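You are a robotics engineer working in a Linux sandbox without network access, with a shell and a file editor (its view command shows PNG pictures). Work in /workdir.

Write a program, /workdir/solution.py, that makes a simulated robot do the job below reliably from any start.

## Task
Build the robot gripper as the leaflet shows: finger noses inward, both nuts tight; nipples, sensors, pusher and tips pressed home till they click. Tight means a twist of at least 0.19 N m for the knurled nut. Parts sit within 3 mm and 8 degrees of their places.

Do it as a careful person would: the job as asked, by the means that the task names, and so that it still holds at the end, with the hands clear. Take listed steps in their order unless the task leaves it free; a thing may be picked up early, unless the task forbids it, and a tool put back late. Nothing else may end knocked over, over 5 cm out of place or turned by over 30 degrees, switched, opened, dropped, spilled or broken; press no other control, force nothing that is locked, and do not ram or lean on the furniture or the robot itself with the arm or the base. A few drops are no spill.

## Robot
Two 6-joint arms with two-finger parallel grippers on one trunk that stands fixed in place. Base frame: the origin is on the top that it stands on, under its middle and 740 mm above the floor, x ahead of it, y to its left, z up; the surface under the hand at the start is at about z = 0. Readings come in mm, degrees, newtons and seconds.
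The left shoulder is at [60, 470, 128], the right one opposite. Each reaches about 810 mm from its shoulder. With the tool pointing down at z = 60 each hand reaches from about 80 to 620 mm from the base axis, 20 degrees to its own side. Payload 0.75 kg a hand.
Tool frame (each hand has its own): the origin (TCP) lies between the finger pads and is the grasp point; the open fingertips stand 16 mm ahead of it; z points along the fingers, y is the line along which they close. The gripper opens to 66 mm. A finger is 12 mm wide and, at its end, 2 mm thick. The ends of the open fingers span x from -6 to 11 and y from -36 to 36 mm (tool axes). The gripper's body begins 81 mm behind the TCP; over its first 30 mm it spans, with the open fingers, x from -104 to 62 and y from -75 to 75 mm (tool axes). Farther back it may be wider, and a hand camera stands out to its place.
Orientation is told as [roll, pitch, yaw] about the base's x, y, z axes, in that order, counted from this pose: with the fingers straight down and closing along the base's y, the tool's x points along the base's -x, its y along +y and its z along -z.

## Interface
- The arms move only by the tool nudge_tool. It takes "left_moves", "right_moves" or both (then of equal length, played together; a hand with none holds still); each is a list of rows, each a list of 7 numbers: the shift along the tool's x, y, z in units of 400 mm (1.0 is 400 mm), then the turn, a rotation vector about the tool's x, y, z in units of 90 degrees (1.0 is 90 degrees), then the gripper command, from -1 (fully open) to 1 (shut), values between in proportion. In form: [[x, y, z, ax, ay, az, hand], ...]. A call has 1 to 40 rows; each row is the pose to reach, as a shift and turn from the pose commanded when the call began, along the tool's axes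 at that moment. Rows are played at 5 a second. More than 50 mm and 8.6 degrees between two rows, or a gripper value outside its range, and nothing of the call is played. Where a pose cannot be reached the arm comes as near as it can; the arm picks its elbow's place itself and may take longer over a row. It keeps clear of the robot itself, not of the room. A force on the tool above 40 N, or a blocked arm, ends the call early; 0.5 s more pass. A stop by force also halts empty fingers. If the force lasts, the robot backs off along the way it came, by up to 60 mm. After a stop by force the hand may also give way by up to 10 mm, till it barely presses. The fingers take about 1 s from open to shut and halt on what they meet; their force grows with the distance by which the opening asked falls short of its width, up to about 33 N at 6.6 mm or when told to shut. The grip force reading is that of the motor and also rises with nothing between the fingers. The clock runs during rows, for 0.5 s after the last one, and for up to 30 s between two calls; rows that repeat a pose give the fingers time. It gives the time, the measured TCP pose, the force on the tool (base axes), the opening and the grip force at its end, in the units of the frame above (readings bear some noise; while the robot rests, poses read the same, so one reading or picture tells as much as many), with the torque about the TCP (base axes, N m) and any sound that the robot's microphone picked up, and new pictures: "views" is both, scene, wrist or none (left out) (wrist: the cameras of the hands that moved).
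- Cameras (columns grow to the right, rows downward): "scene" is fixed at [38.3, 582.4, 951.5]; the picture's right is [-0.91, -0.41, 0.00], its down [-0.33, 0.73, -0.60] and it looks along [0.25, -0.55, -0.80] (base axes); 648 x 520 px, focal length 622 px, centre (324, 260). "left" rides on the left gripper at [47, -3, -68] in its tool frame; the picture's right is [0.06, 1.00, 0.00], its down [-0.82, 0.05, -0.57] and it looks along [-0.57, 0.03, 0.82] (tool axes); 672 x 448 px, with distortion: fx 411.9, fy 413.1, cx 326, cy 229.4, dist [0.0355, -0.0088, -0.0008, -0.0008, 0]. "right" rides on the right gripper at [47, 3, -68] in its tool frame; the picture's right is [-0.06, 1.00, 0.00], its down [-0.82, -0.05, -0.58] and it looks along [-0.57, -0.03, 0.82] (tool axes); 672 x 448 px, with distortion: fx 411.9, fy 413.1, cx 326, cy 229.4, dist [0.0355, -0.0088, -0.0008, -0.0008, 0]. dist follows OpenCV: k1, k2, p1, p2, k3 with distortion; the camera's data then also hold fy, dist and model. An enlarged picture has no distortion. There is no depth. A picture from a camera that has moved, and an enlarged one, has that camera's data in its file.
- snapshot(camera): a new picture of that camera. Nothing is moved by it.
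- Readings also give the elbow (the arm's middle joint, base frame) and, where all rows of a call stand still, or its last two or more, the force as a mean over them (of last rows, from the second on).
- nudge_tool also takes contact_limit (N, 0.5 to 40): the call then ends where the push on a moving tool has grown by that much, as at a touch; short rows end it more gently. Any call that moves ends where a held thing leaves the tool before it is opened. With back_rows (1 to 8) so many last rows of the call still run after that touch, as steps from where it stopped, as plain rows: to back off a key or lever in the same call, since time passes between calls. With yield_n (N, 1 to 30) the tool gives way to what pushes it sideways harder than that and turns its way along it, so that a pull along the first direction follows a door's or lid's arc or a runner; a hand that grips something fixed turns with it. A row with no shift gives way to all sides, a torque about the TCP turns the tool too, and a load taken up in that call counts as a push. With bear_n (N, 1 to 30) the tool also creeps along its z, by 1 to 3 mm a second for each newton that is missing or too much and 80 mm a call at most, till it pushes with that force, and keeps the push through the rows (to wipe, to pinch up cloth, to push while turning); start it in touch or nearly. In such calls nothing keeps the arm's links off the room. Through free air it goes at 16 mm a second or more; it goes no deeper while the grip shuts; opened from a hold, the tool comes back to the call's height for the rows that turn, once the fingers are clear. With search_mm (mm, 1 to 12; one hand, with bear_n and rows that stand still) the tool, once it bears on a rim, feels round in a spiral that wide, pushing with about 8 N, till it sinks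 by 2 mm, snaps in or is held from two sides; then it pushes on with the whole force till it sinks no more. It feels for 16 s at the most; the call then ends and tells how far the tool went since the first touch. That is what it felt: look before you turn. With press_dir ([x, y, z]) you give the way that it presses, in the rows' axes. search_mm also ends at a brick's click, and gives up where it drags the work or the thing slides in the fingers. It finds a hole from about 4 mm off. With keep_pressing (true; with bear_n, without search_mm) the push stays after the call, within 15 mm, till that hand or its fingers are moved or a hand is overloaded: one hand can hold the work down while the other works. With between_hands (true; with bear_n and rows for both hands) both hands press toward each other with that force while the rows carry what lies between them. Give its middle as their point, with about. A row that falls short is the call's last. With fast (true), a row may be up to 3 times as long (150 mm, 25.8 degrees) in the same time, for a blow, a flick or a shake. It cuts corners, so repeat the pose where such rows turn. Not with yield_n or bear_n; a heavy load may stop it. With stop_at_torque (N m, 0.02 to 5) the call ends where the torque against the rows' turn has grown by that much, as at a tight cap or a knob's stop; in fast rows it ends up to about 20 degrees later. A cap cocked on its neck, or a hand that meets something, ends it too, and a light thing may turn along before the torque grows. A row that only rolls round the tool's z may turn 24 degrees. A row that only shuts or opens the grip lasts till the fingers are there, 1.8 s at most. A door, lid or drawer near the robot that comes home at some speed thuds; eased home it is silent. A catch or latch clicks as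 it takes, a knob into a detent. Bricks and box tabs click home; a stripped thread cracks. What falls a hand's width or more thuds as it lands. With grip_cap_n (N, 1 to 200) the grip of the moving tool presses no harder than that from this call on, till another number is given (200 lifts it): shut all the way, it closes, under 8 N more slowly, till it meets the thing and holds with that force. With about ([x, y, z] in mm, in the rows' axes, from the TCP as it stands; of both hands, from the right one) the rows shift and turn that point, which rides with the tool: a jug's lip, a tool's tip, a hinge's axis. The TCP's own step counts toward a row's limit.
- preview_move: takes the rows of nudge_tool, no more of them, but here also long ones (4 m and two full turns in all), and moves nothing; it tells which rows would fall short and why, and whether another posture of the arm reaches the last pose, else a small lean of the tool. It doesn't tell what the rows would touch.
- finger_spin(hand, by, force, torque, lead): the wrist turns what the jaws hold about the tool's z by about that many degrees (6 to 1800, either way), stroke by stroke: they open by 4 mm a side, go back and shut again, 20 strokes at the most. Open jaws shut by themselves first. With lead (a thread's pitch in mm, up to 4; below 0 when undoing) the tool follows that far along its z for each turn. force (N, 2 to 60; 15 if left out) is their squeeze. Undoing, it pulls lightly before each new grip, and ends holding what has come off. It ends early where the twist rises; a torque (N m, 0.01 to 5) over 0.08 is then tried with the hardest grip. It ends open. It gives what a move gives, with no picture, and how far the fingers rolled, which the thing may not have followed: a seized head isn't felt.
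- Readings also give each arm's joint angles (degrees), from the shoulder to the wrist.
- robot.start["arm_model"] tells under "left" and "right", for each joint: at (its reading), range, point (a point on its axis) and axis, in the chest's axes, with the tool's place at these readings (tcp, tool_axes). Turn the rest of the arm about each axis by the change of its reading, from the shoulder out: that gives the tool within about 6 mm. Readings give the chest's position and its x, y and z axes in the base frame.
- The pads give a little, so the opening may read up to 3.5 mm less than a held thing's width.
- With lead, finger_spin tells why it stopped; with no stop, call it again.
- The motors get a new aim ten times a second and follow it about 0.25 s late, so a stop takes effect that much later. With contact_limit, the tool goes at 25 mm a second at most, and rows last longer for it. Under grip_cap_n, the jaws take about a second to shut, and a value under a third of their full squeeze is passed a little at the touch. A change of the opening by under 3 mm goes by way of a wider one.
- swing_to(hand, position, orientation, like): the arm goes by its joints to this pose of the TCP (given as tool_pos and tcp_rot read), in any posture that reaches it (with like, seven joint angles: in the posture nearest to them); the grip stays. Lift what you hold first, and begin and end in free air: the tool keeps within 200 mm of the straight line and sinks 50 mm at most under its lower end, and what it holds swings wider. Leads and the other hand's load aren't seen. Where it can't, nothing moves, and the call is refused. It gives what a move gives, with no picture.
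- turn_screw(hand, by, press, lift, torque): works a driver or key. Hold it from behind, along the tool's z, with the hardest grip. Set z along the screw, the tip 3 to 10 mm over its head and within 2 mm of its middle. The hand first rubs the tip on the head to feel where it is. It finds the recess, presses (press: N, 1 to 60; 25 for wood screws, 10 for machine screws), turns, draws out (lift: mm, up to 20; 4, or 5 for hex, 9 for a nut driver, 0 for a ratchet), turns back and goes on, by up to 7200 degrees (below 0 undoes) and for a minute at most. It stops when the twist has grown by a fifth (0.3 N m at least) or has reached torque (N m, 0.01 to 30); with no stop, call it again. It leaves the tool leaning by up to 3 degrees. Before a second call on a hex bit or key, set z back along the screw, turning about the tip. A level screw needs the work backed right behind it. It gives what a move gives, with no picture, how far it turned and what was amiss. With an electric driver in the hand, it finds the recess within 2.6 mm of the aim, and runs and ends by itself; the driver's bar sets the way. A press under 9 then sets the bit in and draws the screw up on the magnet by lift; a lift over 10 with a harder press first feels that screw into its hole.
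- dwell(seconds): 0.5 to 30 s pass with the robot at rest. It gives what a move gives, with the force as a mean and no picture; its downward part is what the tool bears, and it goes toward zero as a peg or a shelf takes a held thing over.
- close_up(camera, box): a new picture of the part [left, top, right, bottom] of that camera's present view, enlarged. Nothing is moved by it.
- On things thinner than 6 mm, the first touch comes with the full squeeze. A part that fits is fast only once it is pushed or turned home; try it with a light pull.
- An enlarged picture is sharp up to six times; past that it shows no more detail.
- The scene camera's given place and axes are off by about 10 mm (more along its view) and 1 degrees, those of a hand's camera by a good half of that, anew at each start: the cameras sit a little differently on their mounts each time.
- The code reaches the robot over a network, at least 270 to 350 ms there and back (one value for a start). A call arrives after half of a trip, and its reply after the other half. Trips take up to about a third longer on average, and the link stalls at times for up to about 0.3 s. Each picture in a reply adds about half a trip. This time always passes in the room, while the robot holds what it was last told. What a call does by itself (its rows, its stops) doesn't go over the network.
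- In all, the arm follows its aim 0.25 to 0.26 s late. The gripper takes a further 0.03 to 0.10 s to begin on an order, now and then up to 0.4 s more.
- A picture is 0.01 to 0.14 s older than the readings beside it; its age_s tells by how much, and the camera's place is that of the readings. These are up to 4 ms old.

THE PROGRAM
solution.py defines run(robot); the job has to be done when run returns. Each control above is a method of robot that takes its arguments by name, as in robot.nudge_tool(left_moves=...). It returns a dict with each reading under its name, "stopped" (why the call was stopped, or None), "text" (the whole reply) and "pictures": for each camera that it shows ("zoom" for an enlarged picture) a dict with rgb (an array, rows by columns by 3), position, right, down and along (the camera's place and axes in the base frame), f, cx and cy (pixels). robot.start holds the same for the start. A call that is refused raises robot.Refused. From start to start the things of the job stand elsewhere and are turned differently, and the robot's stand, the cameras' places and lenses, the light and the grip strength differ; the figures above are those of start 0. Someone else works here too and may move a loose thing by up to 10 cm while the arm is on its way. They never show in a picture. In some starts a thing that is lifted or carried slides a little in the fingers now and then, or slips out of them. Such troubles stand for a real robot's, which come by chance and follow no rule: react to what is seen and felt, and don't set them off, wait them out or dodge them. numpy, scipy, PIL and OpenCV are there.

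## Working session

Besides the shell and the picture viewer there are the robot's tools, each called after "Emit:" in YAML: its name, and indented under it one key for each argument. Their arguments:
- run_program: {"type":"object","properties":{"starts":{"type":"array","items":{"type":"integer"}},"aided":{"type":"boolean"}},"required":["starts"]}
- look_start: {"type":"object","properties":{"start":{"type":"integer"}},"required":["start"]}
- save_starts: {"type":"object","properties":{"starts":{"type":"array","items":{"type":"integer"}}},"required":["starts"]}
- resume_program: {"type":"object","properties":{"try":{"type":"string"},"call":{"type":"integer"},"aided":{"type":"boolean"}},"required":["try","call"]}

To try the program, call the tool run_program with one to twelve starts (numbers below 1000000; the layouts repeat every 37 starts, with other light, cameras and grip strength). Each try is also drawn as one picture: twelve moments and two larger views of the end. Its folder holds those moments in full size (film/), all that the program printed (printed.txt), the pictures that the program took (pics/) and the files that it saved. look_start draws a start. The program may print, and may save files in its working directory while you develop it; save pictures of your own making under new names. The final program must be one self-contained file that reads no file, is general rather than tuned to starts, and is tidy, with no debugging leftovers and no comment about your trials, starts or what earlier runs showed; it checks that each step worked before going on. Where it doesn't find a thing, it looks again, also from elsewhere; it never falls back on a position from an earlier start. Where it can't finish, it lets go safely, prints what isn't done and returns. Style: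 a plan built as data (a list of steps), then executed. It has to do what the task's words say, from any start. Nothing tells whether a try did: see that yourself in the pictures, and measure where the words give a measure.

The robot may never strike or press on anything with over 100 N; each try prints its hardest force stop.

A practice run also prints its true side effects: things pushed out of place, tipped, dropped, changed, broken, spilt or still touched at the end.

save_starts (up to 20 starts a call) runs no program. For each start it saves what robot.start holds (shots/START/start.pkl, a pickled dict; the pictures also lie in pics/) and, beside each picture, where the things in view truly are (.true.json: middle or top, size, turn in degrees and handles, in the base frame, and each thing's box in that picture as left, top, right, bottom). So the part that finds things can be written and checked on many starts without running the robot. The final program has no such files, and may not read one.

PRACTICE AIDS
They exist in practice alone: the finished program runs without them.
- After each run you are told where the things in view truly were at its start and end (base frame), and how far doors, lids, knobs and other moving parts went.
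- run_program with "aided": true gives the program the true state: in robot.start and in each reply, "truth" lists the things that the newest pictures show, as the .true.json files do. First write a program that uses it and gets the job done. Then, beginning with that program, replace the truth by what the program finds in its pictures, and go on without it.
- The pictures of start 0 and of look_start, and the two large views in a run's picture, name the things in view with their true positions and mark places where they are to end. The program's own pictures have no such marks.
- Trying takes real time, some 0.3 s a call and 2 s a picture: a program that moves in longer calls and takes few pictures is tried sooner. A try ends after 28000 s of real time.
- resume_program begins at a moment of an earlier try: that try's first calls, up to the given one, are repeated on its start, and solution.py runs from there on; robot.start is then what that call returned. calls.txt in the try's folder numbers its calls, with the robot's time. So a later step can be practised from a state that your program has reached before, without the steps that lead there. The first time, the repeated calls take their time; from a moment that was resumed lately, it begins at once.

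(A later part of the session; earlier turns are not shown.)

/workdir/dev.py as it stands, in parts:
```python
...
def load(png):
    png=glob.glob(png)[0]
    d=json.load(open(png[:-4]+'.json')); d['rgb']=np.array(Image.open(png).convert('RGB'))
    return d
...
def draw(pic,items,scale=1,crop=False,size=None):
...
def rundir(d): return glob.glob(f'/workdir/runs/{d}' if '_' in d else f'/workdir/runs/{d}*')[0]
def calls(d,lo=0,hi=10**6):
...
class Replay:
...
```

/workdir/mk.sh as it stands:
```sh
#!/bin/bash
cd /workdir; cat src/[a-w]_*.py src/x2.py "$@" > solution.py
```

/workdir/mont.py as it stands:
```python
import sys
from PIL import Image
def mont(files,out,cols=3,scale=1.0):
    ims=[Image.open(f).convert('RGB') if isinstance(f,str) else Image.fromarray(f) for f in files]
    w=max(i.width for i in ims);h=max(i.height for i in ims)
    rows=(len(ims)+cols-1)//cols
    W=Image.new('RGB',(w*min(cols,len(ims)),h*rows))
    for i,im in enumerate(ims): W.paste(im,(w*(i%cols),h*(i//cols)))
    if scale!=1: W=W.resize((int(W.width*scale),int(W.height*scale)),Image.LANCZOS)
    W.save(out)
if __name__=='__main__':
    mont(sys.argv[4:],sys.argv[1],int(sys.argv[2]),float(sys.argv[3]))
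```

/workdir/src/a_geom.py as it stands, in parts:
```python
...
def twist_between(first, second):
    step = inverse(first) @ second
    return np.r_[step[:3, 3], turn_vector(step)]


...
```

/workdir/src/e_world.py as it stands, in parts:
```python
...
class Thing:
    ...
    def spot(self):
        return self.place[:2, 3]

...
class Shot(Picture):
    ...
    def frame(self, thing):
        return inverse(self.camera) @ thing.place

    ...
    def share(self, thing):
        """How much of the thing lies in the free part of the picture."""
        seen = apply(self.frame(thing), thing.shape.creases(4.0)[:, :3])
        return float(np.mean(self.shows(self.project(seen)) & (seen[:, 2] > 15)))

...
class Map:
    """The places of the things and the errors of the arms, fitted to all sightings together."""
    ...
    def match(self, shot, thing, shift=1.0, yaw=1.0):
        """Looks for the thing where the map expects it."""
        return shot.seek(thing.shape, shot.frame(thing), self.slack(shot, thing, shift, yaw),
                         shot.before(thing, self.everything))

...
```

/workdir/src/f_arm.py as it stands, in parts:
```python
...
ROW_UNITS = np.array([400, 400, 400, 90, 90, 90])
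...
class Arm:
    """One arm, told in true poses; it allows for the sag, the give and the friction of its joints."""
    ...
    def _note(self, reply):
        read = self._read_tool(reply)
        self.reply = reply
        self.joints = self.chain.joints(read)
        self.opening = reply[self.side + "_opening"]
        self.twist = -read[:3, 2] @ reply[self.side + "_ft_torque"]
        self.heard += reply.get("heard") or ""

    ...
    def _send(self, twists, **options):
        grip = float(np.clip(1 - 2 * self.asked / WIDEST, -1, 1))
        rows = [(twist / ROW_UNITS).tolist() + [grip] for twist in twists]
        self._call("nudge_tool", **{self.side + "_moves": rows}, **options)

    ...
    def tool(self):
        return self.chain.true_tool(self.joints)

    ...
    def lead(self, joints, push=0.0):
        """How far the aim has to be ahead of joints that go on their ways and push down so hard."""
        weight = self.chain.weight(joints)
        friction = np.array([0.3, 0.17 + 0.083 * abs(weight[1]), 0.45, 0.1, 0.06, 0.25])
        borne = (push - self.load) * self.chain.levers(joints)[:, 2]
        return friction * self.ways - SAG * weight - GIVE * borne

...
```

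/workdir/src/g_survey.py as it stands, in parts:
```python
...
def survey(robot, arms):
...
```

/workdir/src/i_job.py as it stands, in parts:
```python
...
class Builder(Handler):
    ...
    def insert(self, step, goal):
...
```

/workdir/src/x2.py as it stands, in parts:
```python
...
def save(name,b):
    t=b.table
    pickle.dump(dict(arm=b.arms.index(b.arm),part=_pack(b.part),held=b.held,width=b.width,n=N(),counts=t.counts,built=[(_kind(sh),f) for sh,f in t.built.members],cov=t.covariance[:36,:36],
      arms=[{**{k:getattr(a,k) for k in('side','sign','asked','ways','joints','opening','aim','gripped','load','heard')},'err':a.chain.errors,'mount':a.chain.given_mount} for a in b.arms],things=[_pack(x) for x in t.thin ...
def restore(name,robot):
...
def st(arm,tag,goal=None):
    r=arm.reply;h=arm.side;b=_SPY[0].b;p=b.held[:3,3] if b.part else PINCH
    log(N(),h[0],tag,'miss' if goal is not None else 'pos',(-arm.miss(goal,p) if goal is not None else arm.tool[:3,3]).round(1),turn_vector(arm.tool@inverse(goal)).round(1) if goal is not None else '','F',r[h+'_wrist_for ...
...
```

```bash
cd /workdir && cat src/i_job.py
```

```text
# ---------------------------------------------------------------- handling parts

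class Handler:
    """Takes, carries and sets down parts, with one arm at a time, and keeps the map up to date."""

    def __init__(self, arms, table):
        self.arms, self.table = arms, table
        self.arm = arms[0]
        self.part = self.held = self.width = None

    @property
    def body(self):
        """Where the held part is."""
        return self.arm.tool @ self.held

    def in_view(self):
        """All that a picture may show: the things of the map and the held part."""
        return self.table.everything + ([Thing(self.part.kind, self.body)] if self.part else [])

    def aloft(self, tool):
        return self.arm.raised(tool, TRAVEL_HEIGHT - tool[2, 3])

    def room_at(self, tool):
        """The least distance from anything of the hand and its load at this pose."""
        shapes = [(hand_shape(WIDEST), tool)] + ([(SHAPES[self.part.kind], tool @ self.held)] if self.part else [])
        return min(gap_between(shape, place, self.table.everything) for shape, place in shapes)

    def travel(self, tool):
        """Rises and swings to high above the pose; draws the arm in if it would brush something."""
        arm = self.arm
        if arm.tool[2, 3] < TRAVEL_HEIGHT - 20:
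            arm.glide(self.aloft(arm.tool), 35)
        goal = self.aloft(tool)
        way = np.linspace(arm.joints, arm.chain.readings_for(goal), 12)
        rooms = [self.room_at(arm.chain.true_tool(joints)) for joints in way]
        if min(rooms) < min(15, rooms[0], rooms[-1]):
            log('    detour', np.round(rooms))
            for joints in way[0], way[-1]:
                arm.swing(arm.polar(290, -arm.sign * joints[0]))
        arm.swing(goal)

    def park(self):
        self.travel(self.arm.polar(*PARKED))

    def use(self, arm):
        if arm is not self.arm:
            self.park()
            self.arm = arm

    def look_round(self, spot, kinds):
        """Looks the table over, near the spot first, till no part of these kinds is missing."""
        def rank(view):
            arm, tool = view
            camera = tool @ arm.chain.mount
            middle = camera[:2, 3] - camera[:2, 2] * camera[2, 3] / camera[2, 2]
            return length(middle - spot) // 130, arm is not self.arm, length(middle - spot)

        views = sorted(((arm, arm.polar(*view)) for arm in self.arms for view in SURVEY), key=rank)
        for first in range(0, len(views), 4):
            shots = []
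            for arm, tool in views[first:first + 4]:
                self.use(arm)
                arm.asked = WIDEST
                self.travel(tool)
                shots.append(arm.look())
            self.table.review(shots)
            log(N(), '   looked round', self.table.missing(self.table.counts), [(t.kind, t.spot.round(), round(lean_of(t.body))) for kind in kinds for t in self.table.of_kind(kind)])
            if not self.table.missing(kinds):
                return

    def locate(self, thing):
        """Finds the thing from close by; it is struck from the map if it is not there."""
        shot = self.arm.look()
        match = shot.seek(thing.shape, shot.frame(thing), spread(2.5, 2.5, 0.4, 0.15, 0.15, 5),
                          shot.before(thing, self.in_view()))
        log(N(), '  seen', thing.kind, round(match.quality, 2), len(match.points), twist_between(thing.place, shot.camera @ match.frame))
        if match.quality < 0.5:
            self.table.things.remove(thing)
            raise Mishap(f"the {thing.kind} is not where it was")
        thing.place = levelled(shot.camera @ match.frame, thing.place[2, 3])

    def come_down(self, tool):
        """Lowers the open hand to the pose, and does so anew if it ends too far off."""
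        arm = self.arm
        for attempt in range(3):
            if attempt:
                arm.glide(arm.raised(tool, 25))
            arm.glide(shifted(tool, UP * 6), 12)
            arm.steer(tool, PINCH)
            st(arm, 'at part', tool)
            if (abs(arm.miss(tool, PINCH)) < (2, 2, 2)).all():
                return

    def pick(self, thing, carry):
        self.use(carry.arm)
        arm = self.arm
        self.travel(thing.body @ carry.grasp)
        arm.asked = carry.width + 14
        arm.glide(shifted(thing.body @ carry.grasp, UP * HOVER), views="wrist")
        self.locate(thing)
        self.come_down(thing.body @ carry.grasp)
        arm.set_jaws(0, grip_cap_n=6 if thing.kind == "ring" else 200)
        st(arm, 'shut', thing.body @ carry.grasp)
        if abs(arm.opening + 1 - carry.width) > 4:
            raise Mishap(f"the fingers missed the {thing.kind}")
        self.table.things.remove(thing)
        self.part, self.width = thing, carry.width
        self.held = inverse(arm.tool) @ thing.body
        self.held[1, 3] -= apply(self.held @ carry.grasp, PINCH)[1]
        arm.gripped, arm.load = arm.opening, WEIGHTS.get(thing.kind, 0.0)
        arm.glide(shifted(arm.tool, UP * HOVER), 12, views="wrist")
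        self.check_hold()

    def check_hold(self):
        """Finds how the part sits in the fingers, where it may have slid."""
        shot, shape, mount = self.arm.look(), SHAPES[self.part.kind], self.arm.chain.mount
        lever = retell(pose(-PINCH) @ self.held)

        def fit(slide, slack):
            frame = inverse(mount) @ shifted(self.held, -slide * self.arm.tool[2, :3])
            return shot.fit(shape, frame, lever @ slack @ lever.T, (10, 6, 4, 2.5, 1.5))

        match = fit(0, spread(1, 0.4, 0.5, 1, 2, 1))
        slid = max((fit(slide, spread(2, 0.4, 1.5, 1, 5, 2)) for slide in (-6, -3, 0, 3, 6, 9)),
                   key=lambda option: option.evidence)
        log(N(), '  held', round(match.quality, 2), len(match.points), twist_between(self.held, mount @ match.frame), *(['SLID', round(slid.quality, 2), len(slid.points), twist_between(self.held, mount @ slid.frame)] if slid.evidence > match.evidence + 0.4 else []))
        if slid.quality > match.quality + 0.08:
            match = slid
        self.held = mount @ match.frame
        return shot

    def let_go(self):
        """Opens as wide as there is room, and lifts the hand off."""
        arm = self.arm
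        arm.relax()
        roomy = gap_between(hand_shape(self.width + 16), arm.tool, self.table.everything) > 3
        self.part = None
        arm.set_jaws(self.width + (16 if roomy else 8))
        st(arm, 'open')
        arm.glide(arm.raised(arm.tool, HOVER), 12, views="wrist")

    def set_down(self, goal):
        arm = self.arm
        self.travel(goal.body @ inverse(self.held))
        arm.glide(arm.raised(goal.body @ inverse(self.held), HOVER), views="wrist")
        self.check_hold()
        tool = goal.body @ inverse(self.held)
        tool = shifted(tool, UP * max(-clearance(tool), 0))
        arm.glide(shifted(tool, UP * 5), 10)
        for _ in range(3):
            if arm.miss(tool, PINCH)[2] < -0.7:
                arm.steer(shifted(tool, -UP), PINCH, free=0.3)
                st(arm, 'on table', tool)
        self.table.things.append(goal)
        self.let_go()
        self.locate(goal)

    def put_away(self):
        """Sets the held part down on a bare spot, as it stood or lay before."""
        planner, grasp = Planner(self.table, self.part), inverse(self.held)
        goals = [goal for spot in [self.part.spot, *planner.free_spots(self.arm, self.arm)]
                 for stop in planner.turned(spot, self.part.shape, 15) for goal in alike(stop)
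                 if gap_between(goal.shape, goal.place, planner.obstacles) > 5]
        self.set_down(min(goals, key=lambda goal: planner.strain(self.arm, goal.body @ grasp, self.width + 8)))

    def free_hand(self):
        """Leaves the hand open and empty after a mishap."""
        arm = self.arm
        if self.part and arm.opening > arm.gripped - 3.5:
            self.put_away()
        else:
            self.part, arm.load = None, 0.0
            arm.set_jaws(max(arm.opening + 10, arm.asked))


# ---------------------------------------------------------------- building

@dataclass(frozen=True)
class Step:
    """What to do, with which part, and its seat (x, y, z, yaw) on the flange.

    The part goes `depth` deep into or onto its `base`, and may have to click there.
    """
    action: str
    kind: str
    seat: tuple
    depth: float = 0.0
    base: str = "flange"
    clicks: bool = False


class Builder(Handler):
    """Puts the parts onto the flange."""

    def __init__(self, arms, table):
        super().__init__(arms, table)
        self.seat = self.target = None

    @property
    def stack(self):
        """The flange with all that is built onto it."""
        for thing in self.table.of_kind("flange"):
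            return thing
        raise Mishap("the flange is not to be seen")

    def built_without(self, kind, spot):
        return [(shape, frame) for shape, frame in self.table.built.members
                if shape is not SHAPES[kind] or length(frame[:2, 3] - spot[:2]) > 1]

    def build_on(self, kind, seat):
        self.table.built = group(self.built_without(kind, seat[:2, 3]) + [(SHAPES[kind], seat)])
        self.stack.shape = self.table.built

    def see_stack(self, shot):
        """The pose of the flange as this shot shows it."""
        stack = self.stack
        match = shot.seek(stack.shape, shot.frame(stack), spread(2, 2, 0.5, 0.15, 0.15, 0.6),
                          shot.before(stack, self.in_view()))
        log(N(), '  stack', round(match.quality, 2), len(match.points), twist_between(stack.place, shot.camera @ match.frame))
        if len(match.points) < 50:
            return None
        if match.quality < 0.45:
            self.table.things.remove(stack)
            raise Mishap("the flange is not where it was")
        stack.place = levelled(shot.camera @ match.frame)
        return shot.camera @ match.frame

    def see_base(self, shot, seen, step, seat):
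        """The seat as the play of the part that bears it has shifted it."""
        members = self.table.built.members
        base = min((member for member in members if member[0] is SHAPES[step.base]),
                   key=lambda member: length(member[1][:3, 3] - seat[:3, 3]))
        frame = inverse(shot.camera) @ seen
        others = [(member[0], frame @ member[1]) for member in members if member is not base]
        others += shot.before(self.stack, self.in_view())
        rock = 40 / base[0].radius
        match = shot.seek(base[0], frame @ base[1], spread(1, 1, 0.2, rock, rock, rock), others)
        log(N(), '  base', round(match.quality, 2), len(match.points), twist_between(frame @ base[1], match.frame))
        if len(match.points) < 30 or match.quality < 0.55:
            return self.seat
        return inverse(frame) @ match.frame @ inverse(base[1]) @ seat

    def aim(self, step, seat):
        """Finds the held part and its seat in one picture."""
        shot = self.check_hold()
        seen = self.see_stack(shot)
        if seen is not None:
            if step.base != "flange":
                self.seat = self.see_base(shot, seen, step, seat)
            entry = seen @ self.seat @ pose(UP * step.depth)
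            self.target = levelled(entry, entry[2, 3] - step.depth)

    def tool_at(self, height):
        """The tool's pose with the held part so high over its seat."""
        return shifted(self.target, UP * height) @ inverse(self.held)

    @property
    def offset(self):
        return self.body[:3, 3] - self.target[:3, 3]

    def vantage(self):
        """A pose near the seat from which the camera sees the stack past a large held part."""
        arm, shot, stack = self.arm, self.arm.look(), self.stack
        load = [(SHAPES[self.part.kind], inverse(arm.chain.mount) @ self.held)]

        def merit(tool):
            if arm.margin(tool) < 0 or self.room_at(tool) < 15:
                return 0
            return len(shot.outline(stack.shape, inverse(tool @ arm.chain.mount) @ stack.place, load)[0])

        return max((self.aloft(self.tool_at(0) @ pose((back, aside, 0)))
                    for back in (0, 60, 120) for aside in (0, -70, 70)), key=merit)

    def sink(self, step, seat):
        """Lowers the lined-up part into its seat and presses it home; tells whether it sits."""
        arm, point = self.arm, self.held[:3, 3]
        arm.heard = ""
        for level, free in ((7, 0.6), (3, 0.4), (-4, 0)):
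            arm.steer(self.tool_at(step.depth + level), point, free=free)
            st(arm, 'level %d' % level, self.tool_at(step.depth + level))
        if self.offset[2] > step.depth - 2.5:
            arm.steer(self.tool_at(step.depth - 1), point, rub=3.5, push=2, free=0)
            st(arm, 'rubbed', self.tool_at(step.depth))
        while 2.5 < self.offset[2] < step.depth - 2.5:
            before = self.offset[2]
            arm.steer(self.tool_at(max(before - 12, 0)), point, push=1, free=0)
            st(arm, 'down', self.tool_at(0))
            if self.offset[2] > max(before - 3, 2.5):
                arm.steer(self.tool_at(self.offset[2] - 2), point, rub=2.5, push=4, free=0)
                st(arm, 'rubbed', self.tool_at(0))
                if self.offset[2] > before - 3:
                    break
        for push in (10, 15, 20) if step.clicks else (3, 7):
            if self.offset[2] > min(step.depth - 2.5, 7) or "snap" in arm.heard and push > 10:
                break
            arm.press(push, views="wrist")
            st(arm, 'pressed %d' % push, self.tool_at(0))
            self.check_hold()
            if not step.clicks and abs(self.offset[2]) < 2 and length(self.offset[:2]) < 6:
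                return True
        return "snap" in arm.heard

    def insert(self, step, goal):
        arm = self.arm
        self.seat = seat = inverse(self.stack.place) @ goal.place
        self.target = goal.place
        if step.kind in LARGE:
            self.travel(self.vantage())
            self.aim(step, seat)
        self.travel(self.tool_at(0))
        for attempt in range(4):
            for height in (60, 12):
                arm.glide(arm.raised(self.tool_at(0), step.depth + height), views="wrist")
                self.aim(step, seat)
            save('m', self)
            if self.sink(step, seat):
                break
            log('   NOT SEATED', self.offset)
            arm.glide(arm.raised(arm.tool, step.depth + 12 - self.offset[2]), 8)
        else:
            raise Mishap(f"the {step.kind} does not go in")
        log('   SEATED', attempt, self.offset)
        self.table.counts[step.kind] -= 1
        self.build_on(step.kind, seat)
        self.let_go()
        shot = arm.look()
        seen = self.see_stack(shot)
        log('   after', seen is not None and self.see_base(shot, seen, replace(step, base=step.kind), seat) is None)

    def mount(self, step):
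        """Moves a part one stage on: upright, into reach, or into its seat. Tells whether it is there."""
        if len(self.built_without(step.kind, step.seat)) < len(self.table.built.members):
            return True
        seats = alike(Thing(step.kind, self.stack.place @ flat_pose(*step.seat)))
        for thing in sorted(self.table.of_kind(step.kind),
                            key=lambda thing: lean_of(thing.body) + length(thing.spot - seats[0].spot) / 100):
            planner = Planner(self.table, thing)
            if thing.shape is SHAPES[thing.kind]:
                carry = planner.toward_seat(self.arms, seats, step.depth + 12)
            else:
                carry = planner.toward_upright(self.arms)
            if carry:
                log('##', N(), step.kind, round(lean_of(thing.body)), thing.spot.round(), carry.arm.side, 'direct' if carry.goal in seats else carry.goal.spot, 'cost', round(carry.cost, 1), 'lean', round(180 - lean_of(thing.body @ carry.grasp)), 'joints', carry.arm.chain.joints(thing.body @ carry.grasp).round(), carry.arm.chain.joints(carry.goal.body @ carry.grasp).round())
                self.pick(thing, carry)
                if carry.goal in seats:
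                    self.insert(step, carry.goal)
                    return True
                self.set_down(carry.goal)
                return False
        raise Mishap(f"no {step.kind} is there to be taken")

    def grip_nut(self, step, roll):
        """Takes a new grip on the nut with the last joint at this angle; tells how high the nut still is."""
        arm = self.arm
        arm.set_jaws(40)
        arm.roll(roll - arm.joints[5], views="wrist")
        height = self.see_nut(step)
        tool = pose(self.target[:3, 3] + UP * (height + 20), tool_rotation(yaw_of(arm.tool[:3, :3] @ TOOL_DOWN)))
        tool = tool @ pose((-1, 0, 0))
        log('    miss', arm.miss(tool, PINCH))
        if length(arm.miss(tool, PINCH) * (1, 1, 0.5)) > 2:
            arm.glide(arm.raised(tool, 25))
            self.come_down(tool)
        arm.set_jaws(0, grip_cap_n=200)
        if abs(arm.opening - 24.5) > 3:
            raise Mishap("the fingers missed the nut")
        return height

    def see_nut(self, step):
        shot = self.arm.look()
        seen = self.see_stack(shot)
        self.target = (self.stack.place if seen is None else seen) @ flat_pose(*step.seat)
        match = max((shot.fit(SHAPES["nut"], inverse(shot.camera) @ shifted(self.target, UP * height),
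                              spread(0.25, 0.25, 2, 0.2, 0.2, 1)) for height in (0, 2, 4, 6)),
                    key=lambda option: option.quality)
        log(N(), '  nut', round(match.quality, 2), len(match.points), twist_between(self.target, shot.camera @ match.frame))
        if match.quality < 0.45:
            raise Mishap("the nut is not on its stud")
        height = (inverse(self.target) @ shot.camera @ match.frame)[2, 3]
        self.build_on("nut", shifted(flat_pose(*step.seat), UP * height))
        return height

    def free_rolls(self, arm, spot):
        """The widest run of tool poses over the spot through which the hand can roll freely."""
        bearing = np.degrees(np.arctan2(*(spot - arm.chain.shoulder)[1::-1]))
        tools = [pose(spot, tool_rotation(bearing - roll)) for roll in range(-140, 141, 10)]
        runs = itertools.groupby(tools, lambda tool: gap_between(hand_shape(40), tool, self.table.fixtures) > 12)
        return max((list(run) for free, run in runs if free), key=len, default=[])

    def tighten(self, step):
        """Runs the nut down in long strokes, then turns it in short steps till the twist is high."""
        spot = apply(self.stack.place, step.seat[:3]) + UP * 22
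        self.use(min(self.arms, key=lambda arm: length(spot - arm.chain.shoulder)))
        arm, tools = self.arm, self.free_rolls(self.arm, spot)
        if len(tools) < 5:
            raise Mishap("there is no room to turn the nut")
        low, high = (arm.chain.readings_for(tool)[5] for tool in (tools[0], tools[-1]))
        log('##', N(), 'tighten', arm.side, low, high, arm.chain.joints(tools[0]).round())
        self.travel(tools[0])
        arm.asked = 40
        arm.glide(arm.raised(tools[0], HOVER))
        idle, peaks, turned = [], [], 0
        for _ in range(int(3500 / (high - low)) + 5):
            height = self.grip_nut(step, low)
            run = min((height - 1.0) * 360, high - arm.joints[5])
            if run > 15:
                arm.roll(run, 3)
                idle.append(arm.twist)
                turned += run
                st(arm, 'ran %d %.2f' % (turned, arm.twist))
            rise, peak, start = 0.0, 0.0, arm.tool
            while arm.joints[5] < high - 10 and length(arm.miss(start, PINCH * UP)[:2]) < 2.5 and peak < 0.3:
                if rise < 0.07:
                    start = arm.tool
                turned += 15 if rise < 0.07 else 5
                arm.roll(15 if rise < 0.07 else 5, 3)
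                rise = arm.twist - np.median(idle + [0.1])
                peak = max(peak, rise)
                log(N(), '  turned', round(turned), 'rise %.2f' % rise, arm.miss(start, PINCH * UP), arm.opening, arm.reply.get('heard', '')) if rise > 0.05 else 0
            peaks.append(peak)
            if peak >= 0.3 or sum(peak >= 0.24 for peak in peaks) >= 2:
                break
        log('   TIGHT', np.round(peaks, 2))
        self.width = 26
        self.let_go()
        return max(peaks) >= 0.22


PLAN = [
    Step("mount", "sensor", (-63, PORT_Y, 4, 0), 10, clicks=True),
    Step("mount", "sensor", (63, PORT_Y, 4, 0), 10, clicks=True),
    Step("mount", "nipple", (-21, PORT_Y, 4, 30), 10, clicks=True),
    Step("mount", "nipple", (21, PORT_Y, 4, 30), 10, clicks=True),
    Step("mount", "ring", (0, STACK_Y, 14, 0), 8),
    Step("mount", "pin", (-DOWEL_X, STACK_Y, 2, 0), 12),
    Step("mount", "pin", (DOWEL_X, STACK_Y, 2, 0), 12),
    Step("mount", "housing", (0, STACK_Y, 14, 0), 60),
    Step("mount", "piston", (0, STACK_Y, 24, 0), 14, "housing"),
    Step("mount", "guide", (0, STACK_Y, 38, 0), 36),
    Step("mount", "slide", (-SLIDE_X, STACK_Y, 42, 0), 10, "guide"),
    Step("mount", "slide", (SLIDE_X, STACK_Y, 42, 0), 10, "guide"),
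    Step("mount", "cover", (0, STACK_Y, 52, 0), 26),
    Step("mount", "pusher", (0, STACK_Y, 64, 0), 8, "piston", clicks=True),
    Step("mount", "nut", (-STUD_X, STACK_Y, 67, 0), 7),
    Step("tighten", "nut", (-STUD_X, STACK_Y, 61, 0)),
    Step("mount", "nut", (STUD_X, STACK_Y, 67, 0), 7),
    Step("tighten", "nut", (STUD_X, STACK_Y, 61, 0)),
    Step("mount", "finger", (-SLIDE_X, STACK_Y, 62, 0), 16, "slide"),
    Step("mount", "finger", (SLIDE_X, STACK_Y, 62, 180), 16, "slide"),
    Step("mount", "tip", (FINGER_PIN_X - SLIDE_X, STACK_Y, 102, 0), 8, "finger", clicks=True),
    Step("mount", "tip", (SLIDE_X - FINGER_PIN_X, STACK_Y, 102, 0), 8, "finger", clicks=True),
]


def carry_out(builder, step):
    """Works at the step till it is done, looking round after each mishap; tells whether it got done."""
    troubled = False
    for _ in range(8):
        try:
            if troubled:
                spot = builder.arm.tool[:2, 3]
                builder.free_hand()
                builder.look_round(spot, (step.kind, "flange"))
                troubled = False
            if getattr(builder, step.action)(step):
                return True
        except Mishap as mishap:
            log('!!', N(), mishap, builder.arm.tool[:3, 3], builder.arm.reply["clock"])
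            save('e', builder)
            print(f"{step.action} {step.kind}: {mishap}")
            troubled = True
    return False
```

```bash
cd /workdir && cat dev.py dry.py pics.py && grep -n "^19[0-9] \|^2[0-9][0-9] \|^##\|^!!" runs/034_start19/log.txt | sed -n '/^[0-9]*:## 19/,$p' | cut -c1-200 | head -60
```

```text
import json,glob,pickle,os,sys
from PIL import Image
for f in sorted(glob.glob('/workdir/src/[a-w]_*.py')): exec(compile(open(f).read(),f,'exec'))
from mont import mont
np.set_printoptions(precision=2,suppress=True,linewidth=170)
def load(png):
    png=glob.glob(png)[0]
    d=json.load(open(png[:-4]+'.json')); d['rgb']=np.array(Image.open(png).convert('RGB'))
    return d
def campose(d):
    M=np.array([d['right'],d['down'],d['along']]).T
    u,s,v=np.linalg.svd(M)
    return pose(d['position'],u@v)
def truth(png):
    return json.load(open(glob.glob(png)[0][:-4]+'.true.json'))['things']
def draw(pic,items,scale=1,crop=False,size=None):
    im=cv2.resize(pic.rgb,None,fx=scale,fy=scale,interpolation=cv2.INTER_CUBIC).copy(); allp=[]
    for it in items:
        sh,T=it[:2]
        m=pic.match(sh,T,1.5,[o[:2] for o in items if o is not it])
        px=pic.project(apply(T,m.points)); e=m.errors(T); allp+=list(px)
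        for p,ee,c in zip(px,e,m.clear):
            col=(0,255,0) if abs(ee)<0.8 and c>0.2 else (255,0,0)
            cv2.circle(im,tuple((((p+.5)*scale-.5)*16).astype(int)),12,col,-1,cv2.LINE_AA,4)
        if len(it)>2 and len(px): cv2.putText(im,it[2],tuple((px.min(0)*scale).astype(int)),0,0.4,(255,255,0),1)
    if crop and allp:
        a=np.array(allp)*scale; lo=np.maximum(a.min(0)-20,0).astype(int); hi=(a.max(0)+20).astype(int)
        im=im[lo[1]:hi[1],lo[0]:hi[0]]
    if size:
        k=size/max(im.shape[:2]); im=cv2.resize(im,None,fx=k,fy=k,interpolation=cv2.INTER_AREA)
    return im
exec(open('/workdir/src/x2.py').read())
def rundir(d): return glob.glob(f'/workdir/runs/{d}' if '_' in d else f'/workdir/runs/{d}*')[0]
def calls(d,lo=0,hi=10**6):
    out=[];f=open(rundir(d)+'/calls.pkl','rb')
    while True:
        try: c=pickle.load(f)
        except Exception: return out
        if c[0]>hi: return out
        if c[0]>=lo:
            for p in c[3]['pictures'].values():
                if np.ndim(p['rgb'])<3: p['rgb']=cv2.imdecode(p['rgb'],1)
            out.append(c)
class Replay:
    def __init__(s,d,start): s.c=calls(d,0,70);s.i=0;s.start=pickle.load(open(f'/workdir/shots/{start}/start.pkl','rb'));s.Refused=KeyError
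    def __getattr__(s,name):
        def call(**k):
            n,nm,kk,r=s.c[s.i];s.i+=1;assert nm==name,(n,nm,name);return r
        return call
def shots_of(d,b,lo=0,hi=10**6):
    out={}
    for n,name,k,r in calls(d,lo,hi):
        for a in b.arms:
            if a.side in r['pictures'] and a.side+'_tool_pos' in r:
                a._note(r);out[n]=a.look()
    return out
log=print
from dev import *
r=Replay(sys.argv[1],int(sys.argv[1].split('start')[1]));arms=[Arm(r,'left'),Arm(r,'right')];t=time.time();table=survey(r,arms)
print(round(time.time()-t),table.missing(table.counts),[(t.kind,t.spot.round(),round(t.evidence,1)) for t in table.things])
b=Builder(arms,table);save('/tmp/dry',b)
def pick(thing,carry): table.things.remove(thing)
def insert(step,goal): b.build_on(step.kind,inverse(b.stack.place)@goal.place)
b.pick=pick;b.insert=insert;b.set_down=table.things.append
for step in PLAN:
    t=time.time()
    while step.action=='mount' and not b.mount(step): pass
    if time.time()-t>3: print('   took',round(time.time()-t))
from dev import *
d=sys.argv[1];lo,hi=(int(sys.argv[2]),int(sys.argv[3])) if len(sys.argv)>3 else (0,10**6)
ims=[]
for n,name,k,r in calls(d,lo,hi):
    if lo<=n<=hi:
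        for c,p in r['pictures'].items():
            im=np.array(p['rgb']).copy();cv2.putText(im,str(n),(5,440),0,1,(255,255,0),2);ims.append(im)
cols=2 if len(ims)<=4 else 3 if len(ims)<=9 else 4 if len(ims)<=16 else 5
mont(ims[:25],'/tmp/a.png',cols,float(sys.argv[4]) if len(sys.argv)>4 else min(0.8,2.1/cols))
132:## 198 nipple 90 [ 350. -517.] right [ 480. -516.] cost 9.5 lean 44 joints [-6. 32. 97. -4. 94. -5.] [ 15. 25. 110. -56. 61. 125.]
133:201 seen nipple 0.72 160 [ 0.02 1.02 -0.42 0.01 0.02 -0.18]
134:203 r at part miss [ 0.1 0.5 -0.1] [-0.4 0.1 0.1] F [1.5, -1.0, 2.8] open 30.8
135:204 r shut miss [-0. 0.5 -0.5] [-0.5 0.1 0.1] F [3.3, -0.9, 3.3] open 15.4
136:205 held 0.8 177 [ 1.23 -0.69 0.08 0.32 0.39 0.43]
137:208 held 0.71 176 [ 0.2 -0.08 -0.2 0.35 0.26 0.11]
138:210 r on table miss [-0.3 0.5 -0.5] [ 0.2 0.2 -0.1] F [1.8, -0.2, 3.5] open 15.4
139:212 r open pos [ 477.6 -507.6 25.2] F [2.1, 0.1, -1.6] open 33.6
140:213 TRUTH odd nipple [ 473. -503. 17.] yaw -64.0 tilt 0
141:213 seen nipple 0.78 149 [-1.56 -0.22 -0.24 -0.11 0.07 10.22]
142:## 213 nipple 0 [ 479. -515.] right [180. -36.] cost 6.7 lean 0 joints [-6. 22. 99. 0. 59. 28.] [74. 27. 92. 0. 62. 44.]
143:216 seen nipple 0.74 128 [-1.75 -0.64 -0.43 -0.07 -0.01 2.51]
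144:218 r at part miss [-0.4 -0.5 -1.7] [-0.6 0.6 0.2] F [0.2, -1.1, 1.9] open 28.5
145:219 r shut miss [ 0.1 -0.2 -2.1] [-0.6 0.4 0.1] F [1.4, -0.9, 3.8] open 15.4
146:220 held 0.59 111 [ 0.15 0.08 -0.65 -0.41 -0.83 -0.39] SLID 0.88 115 [ 1.13 -0.33 -3.59 -1.05 0.76 -1.34]
147:223 held 0.94 116 [-0.03 -0.04 0.02 -0.12 0.03 -0.44]
148:225 r on table miss [-0.5 1.6 5.3] [ 0.2 -0.6 0.2] F [-0.1, -0.1, 14.0] open 15.4
149:226 r on table miss [-0.2 2.2 5.4] [ 0.3 -1.2 0.3] F [-0.7, -1.5, 15.0] open 15.4
150:227 r on table miss [-0.1 3. 5. ] [ 0.8 -0.1 0. ] F [-1.2, -2.4, 15.3] open 15.4
151:229 r open pos [181.3 -32.5 34.7] F [-0.2, -3.6, -0.8] open 30.6
152:230 TRUTH odd nipple [160. -15. 9.] yaw -17.0 tilt 90
153:230 seen nipple 0.43 120 [-3.78 7. -0.03 -0.01 -0. 10.59]
154:!! 230 the nipple is not where it was [182.3 -33.58 68.93] 501.9
157:241 looked round ['nipple'] [('flange', array([257., 99.]), 0)]
160:251 looked round [] [('nipple', array([168., -15.]), 90), ('flange', array([257., 99.]), 0)]
161:## 251 nipple 90 [168. -15.] right [ 348. -516.] cost 18.9 lean 12 joints [76. 39. 72. 1. 81. 3.] [ -8. 10. 121. -2. 60. -7.]
162:254 seen nipple 0.68 168 [-1.78 -4.42 -0.11 0. 0. -0.35]
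163:256 r at part miss [-0. -0.9 -0.2] [ 0.2 -0.1 0.1] F [0.2, 1.7, 3.7] open 31.5
164:257 r shut miss [-1.7 -3. -3.1] [-0.6 0.4 0.2] F [-2.2, -6.3, 1.5] open 15.4
165:258 held 0.69 188 [ 0.01 0.08 0.43 0.76 0.92 -0.49]
166:261 held 0.68 188 [ 0.04 -0.03 -0.05 0.04 0. -0.21]
167:263 r on table miss [1.5 0.9 0.6] [-0.2 -0.1 0.5] F [3.4, -1.0, 9.9] open 15.4
168:265 r open pos [ 351.6 -515.4 16. ] F [1.3, 0.7, -0.6] open 33.6
169:266 seen nipple 0.61 168 [ 1.52 0.3 0.07 -0.01 -0.01 0.6 ]
170:## 266 nipple 90 [ 349. -515.] right [ 480. -516.] cost 9.5 lean 44 joints [-6. 32. 98. -4. 94. -5.] [ 15. 25. 110. -56. 61. 125.]
171:269 seen nipple 0.68 160 [ 0.07 0.67 -0.29 0. 0.01 -0.36]
172:271 r at part miss [ 0. -0.5 -0.3] [-0.1 -0. -0.2] F [1.1, 0.7, 2.7] open 31.3
173:272 r shut miss [-0.3 -0.3 -0.6] [ 0. -0. -0.2] F [2.5, -0.1, 3.3] open 15.4
174:273 held 0.76 176 [ 1.24 -0.69 0.15 0.21 0.26 0.16]
175:276 held 0.73 178 [ 0.05 -0.03 -0.26 0.73 1.07 0.21]
176:278 r on table miss [-0.7 1. -0.9] [-0.2 0. 0.2] F [1.5, 1.0, 3.5] open 15.4
177:280 r open pos [ 476.9 -507.1 25. ] F [-1.7, -1.8, 1.0] open 33.6
178:281 seen nipple 0.79 152 [ -1.52 -0.12 -0.28 -0.08 -0. -24.36]
179:## 281 nipple 0 [ 479. -515.] right [180. -36.] cost 6.6 lean 0 joints [-6. 22. 99. 0. 59. 3.] [74. 27. 92. 0. 62. 44.]
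180:284 TRUTH odd nipple [ 407. -485. 9.] yaw 75.0 tilt 90
181:284 seen nipple 0.21 127 [ 0.94 6.66 0.06 -0.01 0. -12.36]
182:!! 284 the nipple is not where it was [ 481.55 -515.81 69.04] 659.2
183:294 looked round [] [('nipple', array([ 411., -493.]), 90), ('flange', array([257., 99.]), 0)]
184:## 294 nipple 90 [ 411. -493.] right [ 468. -528.] cost 9.7 lean 44 joints [ -7. 41. 80. 6. 102. 7.] [ 13. 23. 113. -57. 59. 126.]
185:!! 294 a move was refused (it found no way there; nothing moved) [ 233.59 -423.68 235.22] 674.2
188:## 303 nipple 90 [ 411. -493.] right [ 456. -528.] cost 9.7 lean 44 joints [ -7. 41. 80. 6. 102. 7.] [ 14. 21. 116. -57. 59. 127.]
189:!! 303 a move was refused (it found no way there; nothing moved) [ 272.12 -257.56 234.25] 692.9
```

```bash
cd /workdir && for s in 19 10 1 6; do echo "-- $s"; grep -B4 -A2 "HEARD" runs/034_start$s/log.txt | cut -c1-150 | head -40; done; cat > an19.py <<'E'
from dev import *
for d in ('034_start6','034_start19','034_start10','034_start1'):
    f=open(rundir(d)+'/calls.pkl','rb');L=[]
    while True:
        try: c=pickle.load(f)
        except Exception: break
        c[3]['pictures']={};L.append(c)
    for i,c in enumerate(L):
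        if 'pop' in (c[3].get('heard') or ''):
            h='left' if 'left_moves' in c[2] else 'right'
            for n,nm,k,r in L[i-2:i+2]: print(d,n,r[h+'_tool_pos'],r[h+'_tcp_rot'],r[h+'_wrist_force'],r[h+'_ft_torque'],r.get('heard'),np.round(np.array(k[h+'_moves'][-1][:6])*ROW_UNITS,1))
E
python3 an19.py
```

```text
-- 19
-- 10
153 r down miss [-0.3 -0.3 1.8] [ 0.2 -0.3 0.1] F [1.8, 2.7, 3.2] open 15.5
154 r pressed 10 miss [-0.1 -0.4 0.1] [ 0.4 -0.3 0.1] F [3.9, 10.0, 12.1] open 15.5 snap
154 held 0.88 121 [-0.16 0.33 0.03 0.46 0.16 0.05]
SEATED 0 [ 0.04 -0.01 0.16]
155 HEARD pop
156 r open pos [209.9 7.7 31.6] F [0.4, 2.6, -2.4] open 22.6
157 stack 0.8 964 [-0.11 0.01 -0.06 -0.11 0.03 -0.03]
--
224 r at part miss [-1.2 -0.4 -2.3] [-0.2 0.2 -0.2] F [-0.6, -1.4, 2.1] open 59.5
227 r at part miss [-0.9 -0.3 -1.8] [-0.3 0.3 0.1] F [1.9, 3.6, 2.2] open 59.5
228 r shut miss [-0.3 -1.1 -2.2] [-0.3 0.3 0.1] F [2.3, 4.3, 4.6] open 45.6
229 held 0.22 339 [-0.9 0.16 0.32 -0.02 0.61 0.24]
231 HEARD pop
232 held 0.23 333 [-0.44 -0.45 -0.27 -0.15 1.03 0.05] SLID 0.26 302 [-1.08 0.15 6.57 0.27 1.91 0.07]
232 stack 0.0 0 [ 2.95 -2.31 -1.57 -0.45 -0.64 -1.2 ]
--
238 held 0.15 329 [-0.46 0.15 -0.49 -0.02 0.6 0.38] SLID 0.2 356 [-0.48 -0.11 -5.12 0.11 1.61 0.15]
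240 r on table miss [0.3 6.6 3.5] [ 1.5 -0.4 -0.1] F [-2.1, -1.6, 22.5] open 45.3
241 r on table miss [0.2 6.6 3.4] [ 1.6 -0.3 0. ] F [-2.1, 0.1, 22.4] open 45.6
242 r on table miss [0.2 6.6 3.4] [ 1.6 -0.3 0.1] F [-1.4, 8.9, 24.1] open 45.6
244 HEARD pop
244 r open pos [184.6 -6.6 29.9] F [0.2, -3.1, 0.3] open 61.4 pop
245 TRUTH odd housing [159. -81. 25.] yaw -105.0 tilt 171
-- 1
-- 6
79 held 0.7 124 [-0.11 0.16 0.02 0.23 0.2 0. ]
80 l pressed 20 miss [-0. 0. 0.4] [ 0.4 -0.5 0.4] F [3.7, -3.3, 26.9] open 12.5 snap
80 held 0.7 126 [-0.03 0.06 -0.07 0.11 0.16 -0. ]
SEATED 0 [-0.08 0.09 0.31]
81 HEARD pop
82 l open pos [243.8 71.4 30.7] F [0.5, 3.6, 0.4] open 21.5
83 stack 0.73 371 [ 0.06 -0.45 0.09 0.13 -0.19 -0.01]
034_start6 79 [239.2, 69.2, 31.3] [-2.7, -10.0, -59.3] [1.6, -3.4, 23.3] [0.19, 0.23, -0.1] None [ 5.1  0.9  5.7 -0.2  0.9 -0.1]
034_start6 80 [239.2, 69.2, 31.2] [-2.6, -10.0, -59.2] [3.7, -3.3, 26.9] [0.18, 0.49, -0.17] snap [ 5.   0.7  5.6 -0.2  1.  -0. ]
034_start6 81 [239.2, 69.1, 31.7] [-2.6, -10.4, -59.2] [1.9, -1.8, 3.2] [0.19, 0.11, -0.02] pop [-23.6  -3.3 -30.    0.5  -5.4   0. ]
034_start6 82 [240.7, 70.0, 31.7] [-2.3, -10.4, -59.1] [0.5, 3.6, 0.4] [-0.04, -0.06, -0.07] None [0. 0. 0. 0. 0. 0.]
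034_start10 153 [206.5, 16.2, 31.7] [-1.2, -2.2, 78.1] [1.8, 2.7, 3.2] [-0.09, 0.01, 0.04] None [-0.9 -0.4  7.4  0.4 -0.1  0.4]
034_start10 154 [206.7, 16.1, 30.1] [-1.2, -2.4, 78.1] [3.9, 10.0, 12.1] [-0.2, 0.03, 0.02] snap [ 7.7 -1.4 11.8 -0.3  1.8 -0. ]
034_start10 155 [206.7, 15.8, 30.5] [-1.2, -2.3, 78.1] [-0.5, -1.7, -3.3] [0.2, -0.05, -0.01] pop [-10.9  -1.5 -23.3   0.3  -3.6   0.1]
034_start10 156 [206.0, 16.1, 31.4] [-0.9, -2.3, 78.1] [0.4, 2.6, -2.4] [0.02, -0.06, -0.03] None [0. 0. 0. 0. 0. 0.]
034_start10 229 [426.6, -65.4, 67.1] [-1.5, -0.8, 87.4] [-0.2, -0.1, -8.4] [-0.17, -0.09, -0.04] None [ -5.3  -6.9 -69.1   2.3  -2.7   0.1]
034_start10 230 [424.5, -70.4, 201.1] [-1.6, -0.9, 87.0] [-12.8, -13.0, -10.9] [-0.07, -0.07, -0.06] None [   0.4   -1.6 -115.3   -1.1    1.3    0.4]Traceback (most recent call last):
  File "/workdir/an19.py", line 11, in <module>
    for n,nm,k,r in L[i-2:i+2]: print(d,n,r[h+'_tool_pos'],r[h+'_tcp_rot'],r[h+'_wrist_force'],r[h+'_ft_torque'],r.get('heard'),np.round(np.array(k[h+'_moves'][-1][:6])*ROW_UNITS,1))
                                                                                                                                                  ~^^^^^^^^^^^^
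KeyError: 'right_moves'
```

```bash
cd /workdir && ls runs/034_start6/*.pkl | tr '\n' ' ' | sed 's#runs/034_start6/##g' && cat > /tmp/t.py <<'E'

def run(robot):
    b=restore('/workdir/runs/034_start6/m73.pkl',robot);arm=b.arm;arm._note(robot.start);_SPY[0].n=80
    arm.ways=np.array([0,1,1,0,0,0.]);arm.aim=arm.joints+arm.lead(arm.joints,20)
    for p in (16,12,9,6,4,2,0,-2,-4,-6,-8,-10,-13,-16):
        aim=arm.joints+arm.lead(arm.joints,p)
        tw=twist_between(arm.chain.tool(arm.aim),arm.chain.tool(aim));arm._send([tw/2,tw,tw,tw]);arm.aim=aim
        st(arm,'push %d'%p)
        if arm.reply.get('heard'): break
E
./mk.sh /tmp/t.py
```

```text
calls.pkl m111.pkl m130.pkl m167.pkl m204.pkl m240.pkl m277.pkl m299.pkl m324.pkl m345.pkl m369.pkl m405.pkl m427.pkl m464.pkl m506.pkl m634.pkl m73.pkl m764.pkl m802.pkl m840.pkl m847.pkl m883.pkl s119.pkl s139.pkl s176.pkl s212.pkl s249.pkl s286.pkl s313.pkl s332.pkl s355.pkl s377.pkl s414.pkl s436.pkl s472.pkl s514.pkl s606.pkl s63.pkl s641.pkl s736.pkl s772.pkl s812.pkl s83.pkl s855.pkl 
```

Emit:
resume_program:
  try: "034_start6"
  call: 80

```text
start 6: the program ran to its end; ended at 160 s after 1 calls; force stops 0; side effects: gripper flange is still touched; gripper sensor1 is still touched; picture: runs/035_start6/film.png
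truly, at the start (base frame, mm): gripper flange middle [309.0, 82.0, 37.0], turned -17.0 degrees; dowel pin middle [489.0, -115.0, 15.0], turned -143.0 degrees; dowel pin middle [365.0, -82.0, 15.0], turned -104.0 degrees; orange cushion ring middle [140.0, -310.0, 5.0], turned -83.0 degrees; yellow housing middle [43.0, 278.0, 12.0], turned 44.0 degrees; piston middle [153.0, 46.0, 24.0], turned -102.0 degrees; blue guide plate middle [341.0, 445.0, 7.0], turned 118.0 degrees; jaw slide middle [245.0, -427.0, 18.0], turned 9.0 degrees; jaw slide middle [364.0, -30.0, 18.0], turned 11.0 degrees; black cover plate middle [347.0, 234.0, 5.0], turned 152.0 degrees; gripper finger middle [160.0, -229.0, 24.0], turned -148.0 degrees; gripper finger middle [583.0, -145.0, 24.0], turned 119.0 degrees; brass hose nipple middle [205.0, -300.0, 17.0], turned 136.0 degrees; brass hose nipple middle [451.0, 97.0, 17.0], turned -21.0 degrees; green sensor middle [339.0, -137.0, 18.0], turned 169.0 degrees; green sensor middle [303.0, -43.0, 18.0], turned 160.0 degrees
truly, at the end (base frame, mm): gripper flange middle [309.0, 82.0, 37.0], turned -17.0 degrees; dowel pin middle [489.0, -115.0, 15.0], turned -143.0 degrees; dowel pin middle [365.0, -82.0, 15.0], turned -104.0 degrees; yellow housing middle [43.0, 278.0, 12.0], turned 44.0 degrees; piston middle [153.0, 46.0, 24.0], turned -102.0 degrees; blue guide plate middle [341.0, 445.0, 7.0], turned 118.0 degrees; jaw slide middle [245.0, -427.0, 18.0], turned 9.0 degrees; jaw slide middle [364.0, -30.0, 18.0], turned 11.0 degrees; black cover plate middle [347.0, 234.0, 5.0], turned 152.0 degrees; gripper finger middle [160.0, -229.0, 24.0], turned -148.0 degrees; gripper finger middle [583.0, -145.0, 24.0], turned 119.0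 degrees; brass hose nipple middle [205.0, -300.0, 17.0], turned 136.0 degrees; brass hose nipple middle [451.0, 97.0, 17.0], turned -21.0 degrees; green sensor middle [339.0, -137.0, 18.0], turned 169.0 degrees; green sensor middle [239.0, 69.0, 22.0], turned 166.0 degrees; knurled nut middle [375.0, -388.0, 9.0], turned 155.0 degrees
```

```bash
cd /workdir && cat runs/035*/log.txt
```

```text
81 HEARD pop
81 l push 16 pos [242.1 70.8 30.2] F [1.0, -1.9, 26.0] open 12.5 pop
```

```bash
cd /workdir && cat > an19.py <<'E'
from dev import *
for d in sys.argv[1:]:
    f=open(rundir(d)+'/calls.pkl','rb');L=[]
    while True:
        try: c=pickle.load(f)
        except Exception: break
        c[3]['pictures']={};L.append(c)
    for i,c in enumerate(L):
        if 'snap' in (c[3].get('heard') or ''):
            h='left' if 'left_moves' in c[2] else 'right'
            print(d[4:],c[0],'z',[r[h+'_tool_pos'][2] for n,nm,k,r in L[i-2:i+2]],*[str(r[h+'_wrist_force'])+str(r[h+'_ft_torque'])+str(r.get('heard') or '') for n,nm,k,r in L[i:i+2]])
E
python3 an19.py 034_start6 034_start10 034_start1 | tr -d ','; python3 - <<'E'
import sys;sys.path.insert(0,'/workdir')
from dev import *
print(calls('034_start6',81,81)[0][3]['text'][-700:].split('truth')[0][:300])
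t=calls('035_start6')[0][3]['text'];print([l for l in t.split('\n') if 'pop' in l])
E
```

```text
start6 80 z [31.4 31.3 31.2 31.7] [3.7 -3.3 26.9][0.18 0.49 -0.17]snap [1.9 -1.8 3.2][0.19 0.11 -0.02]pop
start6 115 z [48.4 40.8 36.1 35.9] [-2.2 3.0 3.9][0.02 -0.1 -0.06]snap [2.5 -3.1 16.4][0.25 -0.09 -0.06]
start6 136 z [36.2 32.0 31.0 31.2] [3.4 -5.6 13.6][0.18 0.02 -0.06]snap [2.2 -4.3 3.1][0.24 0.17 0.02]
start6 173 z [39.9 36.6 35.5 35.7] [2.8 -4.2 16.4][0.26 0.04 -0.06]snap [-1.2 1.9 -1.7][0.04 0.0 0.08]
start6 468 z [94.0 87.0 84.3 84.1] [0.9 -2.0 6.0][0.09 0.06 -0.08]snap [0.8 -0.5 14.6][-0.01 -0.18 -0.01]
start6 852 z [128.7 126.2 123.5 123.9] [3.4 -4.0 14.3][0.15 0.09 -0.09]snap [1.4 -1.4 2.1][0.07 0.05 -0.05]
start6 888 z [130.9 129.0 124.5 124.1] [-1.5 1.5 6.1][0.17 -0.03 0.05]snap [-3.0 3.6 15.2][0.09 -0.04 -0.08]
start10 94 z [37.1 30.9 30.1 30.1] [0.6 7.8 14.4][-0.24 0.05 0.05]snap [1.3 11.3 0.1][-0.24 -0.05 0.06]
start10 114 z [34.3 32.2 31.3 31.4] [1.0 1.7 13.4][0.07 0.07 0.0]snap [2.1 2.0 -2.0][0.0 -0.05 0.1]
start10 133 z [40.9 35.7 32.2 32.1] [0.3 2.1 7.3][-0.19 0.06 0.0]snap [0.5 -2.3 13.0][0.04 0.11 0.07]
start10 154 z [36.5 31.7 30.1 30.5] [3.9 10.0 12.1][-0.2 0.03 0.02]snap [-0.5 -1.7 -3.3][0.2 -0.05 -0.01]pop
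start10 233 z [206.2 203.6 205.9 190.2] [-4.1 -18.4 -4.3][-0.48 0.01 -0.01]snap [-4.7 -9.2 15.5][-0.27 -0.15 0.05]
start1 79 z [37.7 33.2 32.2 32.4] [3.6 -3.9 11.1][0.23 -0.06 0.0]snap [-0.1 0.3 -1.3][0.27 -0.21 0.07]
start1 99 z [40.2 34.0 32.0 31.3] [-1.4 0.5 6.8][-0.08 0.12 -0.1]snap [-0.9 -2.8 14.3][0.09 0.1 -0.04]
start1 134 z [43.0 39.7 32.8 32.6] [2.0 -1.4 4.8][0.17 0.01 -0.08]snap [4.0 -1.3 14.7][0.09 0.03 -0.08]
start1 170 z [45.8 40.3 33.9 32.9] [1.7 -4.2 6.0][0.23 0.01 -0.08]snap [0.8 -1.5 12.3][0.0 0.01 -0.03]
start1 488 z [89.5 84.8 82.8 82.5] [0.2 -1.8 4.3][0.11 0.06 0.09]snap [0.5 -0.4 14.1][-0.01 -0.08 -0.05]
start1 819 z [126.7 125.8 122.4 122.0] [-1.7 -0.3 6.1][0.11 -0.04 0.07]snap [-1.9 1.7 13.6][0.06 -0.06 -0.01]
start1 863 z [129.7 127.7 123.4 123.0] [-2.8 3.1 5.2][-0.07 -0.1 0.09]snap [1.5 -2.1 15.2][-0.02 -0.05 0.06]
tcp_rot: [-2.6, -10.4, -59.2]
left_wrist_force: [1.9, -1.8, 3.2]
left_ft_torque: [0.19, 0.11, -0.02]
left_opening: 12.5
left_finger_force: 33.4
left_joint angles: [65.3, 18.6, 0.0, 104.9, 2.0, 46.0, 4.6]
left_elbow: [123.8, 332.2, 393.1]
right_tool_pos: [262.0, -470.9, 236.9]
right_tcp_rot: [0.2, -0
['heard: pop']
```

```bash
cd /workdir && cat > an20.py <<'E'
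from dev import *
import dev
r=Replay(sys.argv[1],int(sys.argv[1].split('start')[1]));arms=[Arm(r,'left'),Arm(r,'right')]
og=Map.discover_large
def dl(s,shot):
    n=len(s.things);og(s,shot)
    for t in s.things[n:]:
        m=s.match(shot,t);print('found',t.kind,t.spot.round(),'shot',s.shots.index(shot),round(m.quality,2),len(m.points),'leaflet',s.fixtures[-1].spot.round())
        if t.kind=='rack': Image.fromarray(draw(shot,[(t.shape,shot.frame(t)),(s.fixtures[-1].shape,shot.frame(s.fixtures[-1]))])).save('/tmp/a.png')
Map.discover_large=dl
ods=Map.discover_small
def ds(s,shots,forms):
    for t in s.things: print(t.kind,t.spot.round(),sum(t in sh.sightings for sh in s.shots),sum(sh.share(t)>0.5 for sh in s.shots))
    sys.exit()
Map.discover_small=ds
survey(r,arms)
E
python3 an20.py 034_start19
```

```text
found cover [367. 337.] shot 0 0.92 220 leaflet [483. 121.]
found flange [250.  93.] shot 7 0.91 231 leaflet [483. 121.]
found housing [101. 305.] shot 11 0.95 174 leaflet [483. 121.]
found guide [266. 292.] shot 12 0.97 341 leaflet [483. 121.]
found rack [489. -60.] shot 20 0.71 145 leaflet [483. 121.]
cover [375. 349.] 7 6
flange [263. 101.] 7 7
housing [107. 307.] 4 3
guide [272. 299.] 8 4
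rack [521. -57.] 7 5
```

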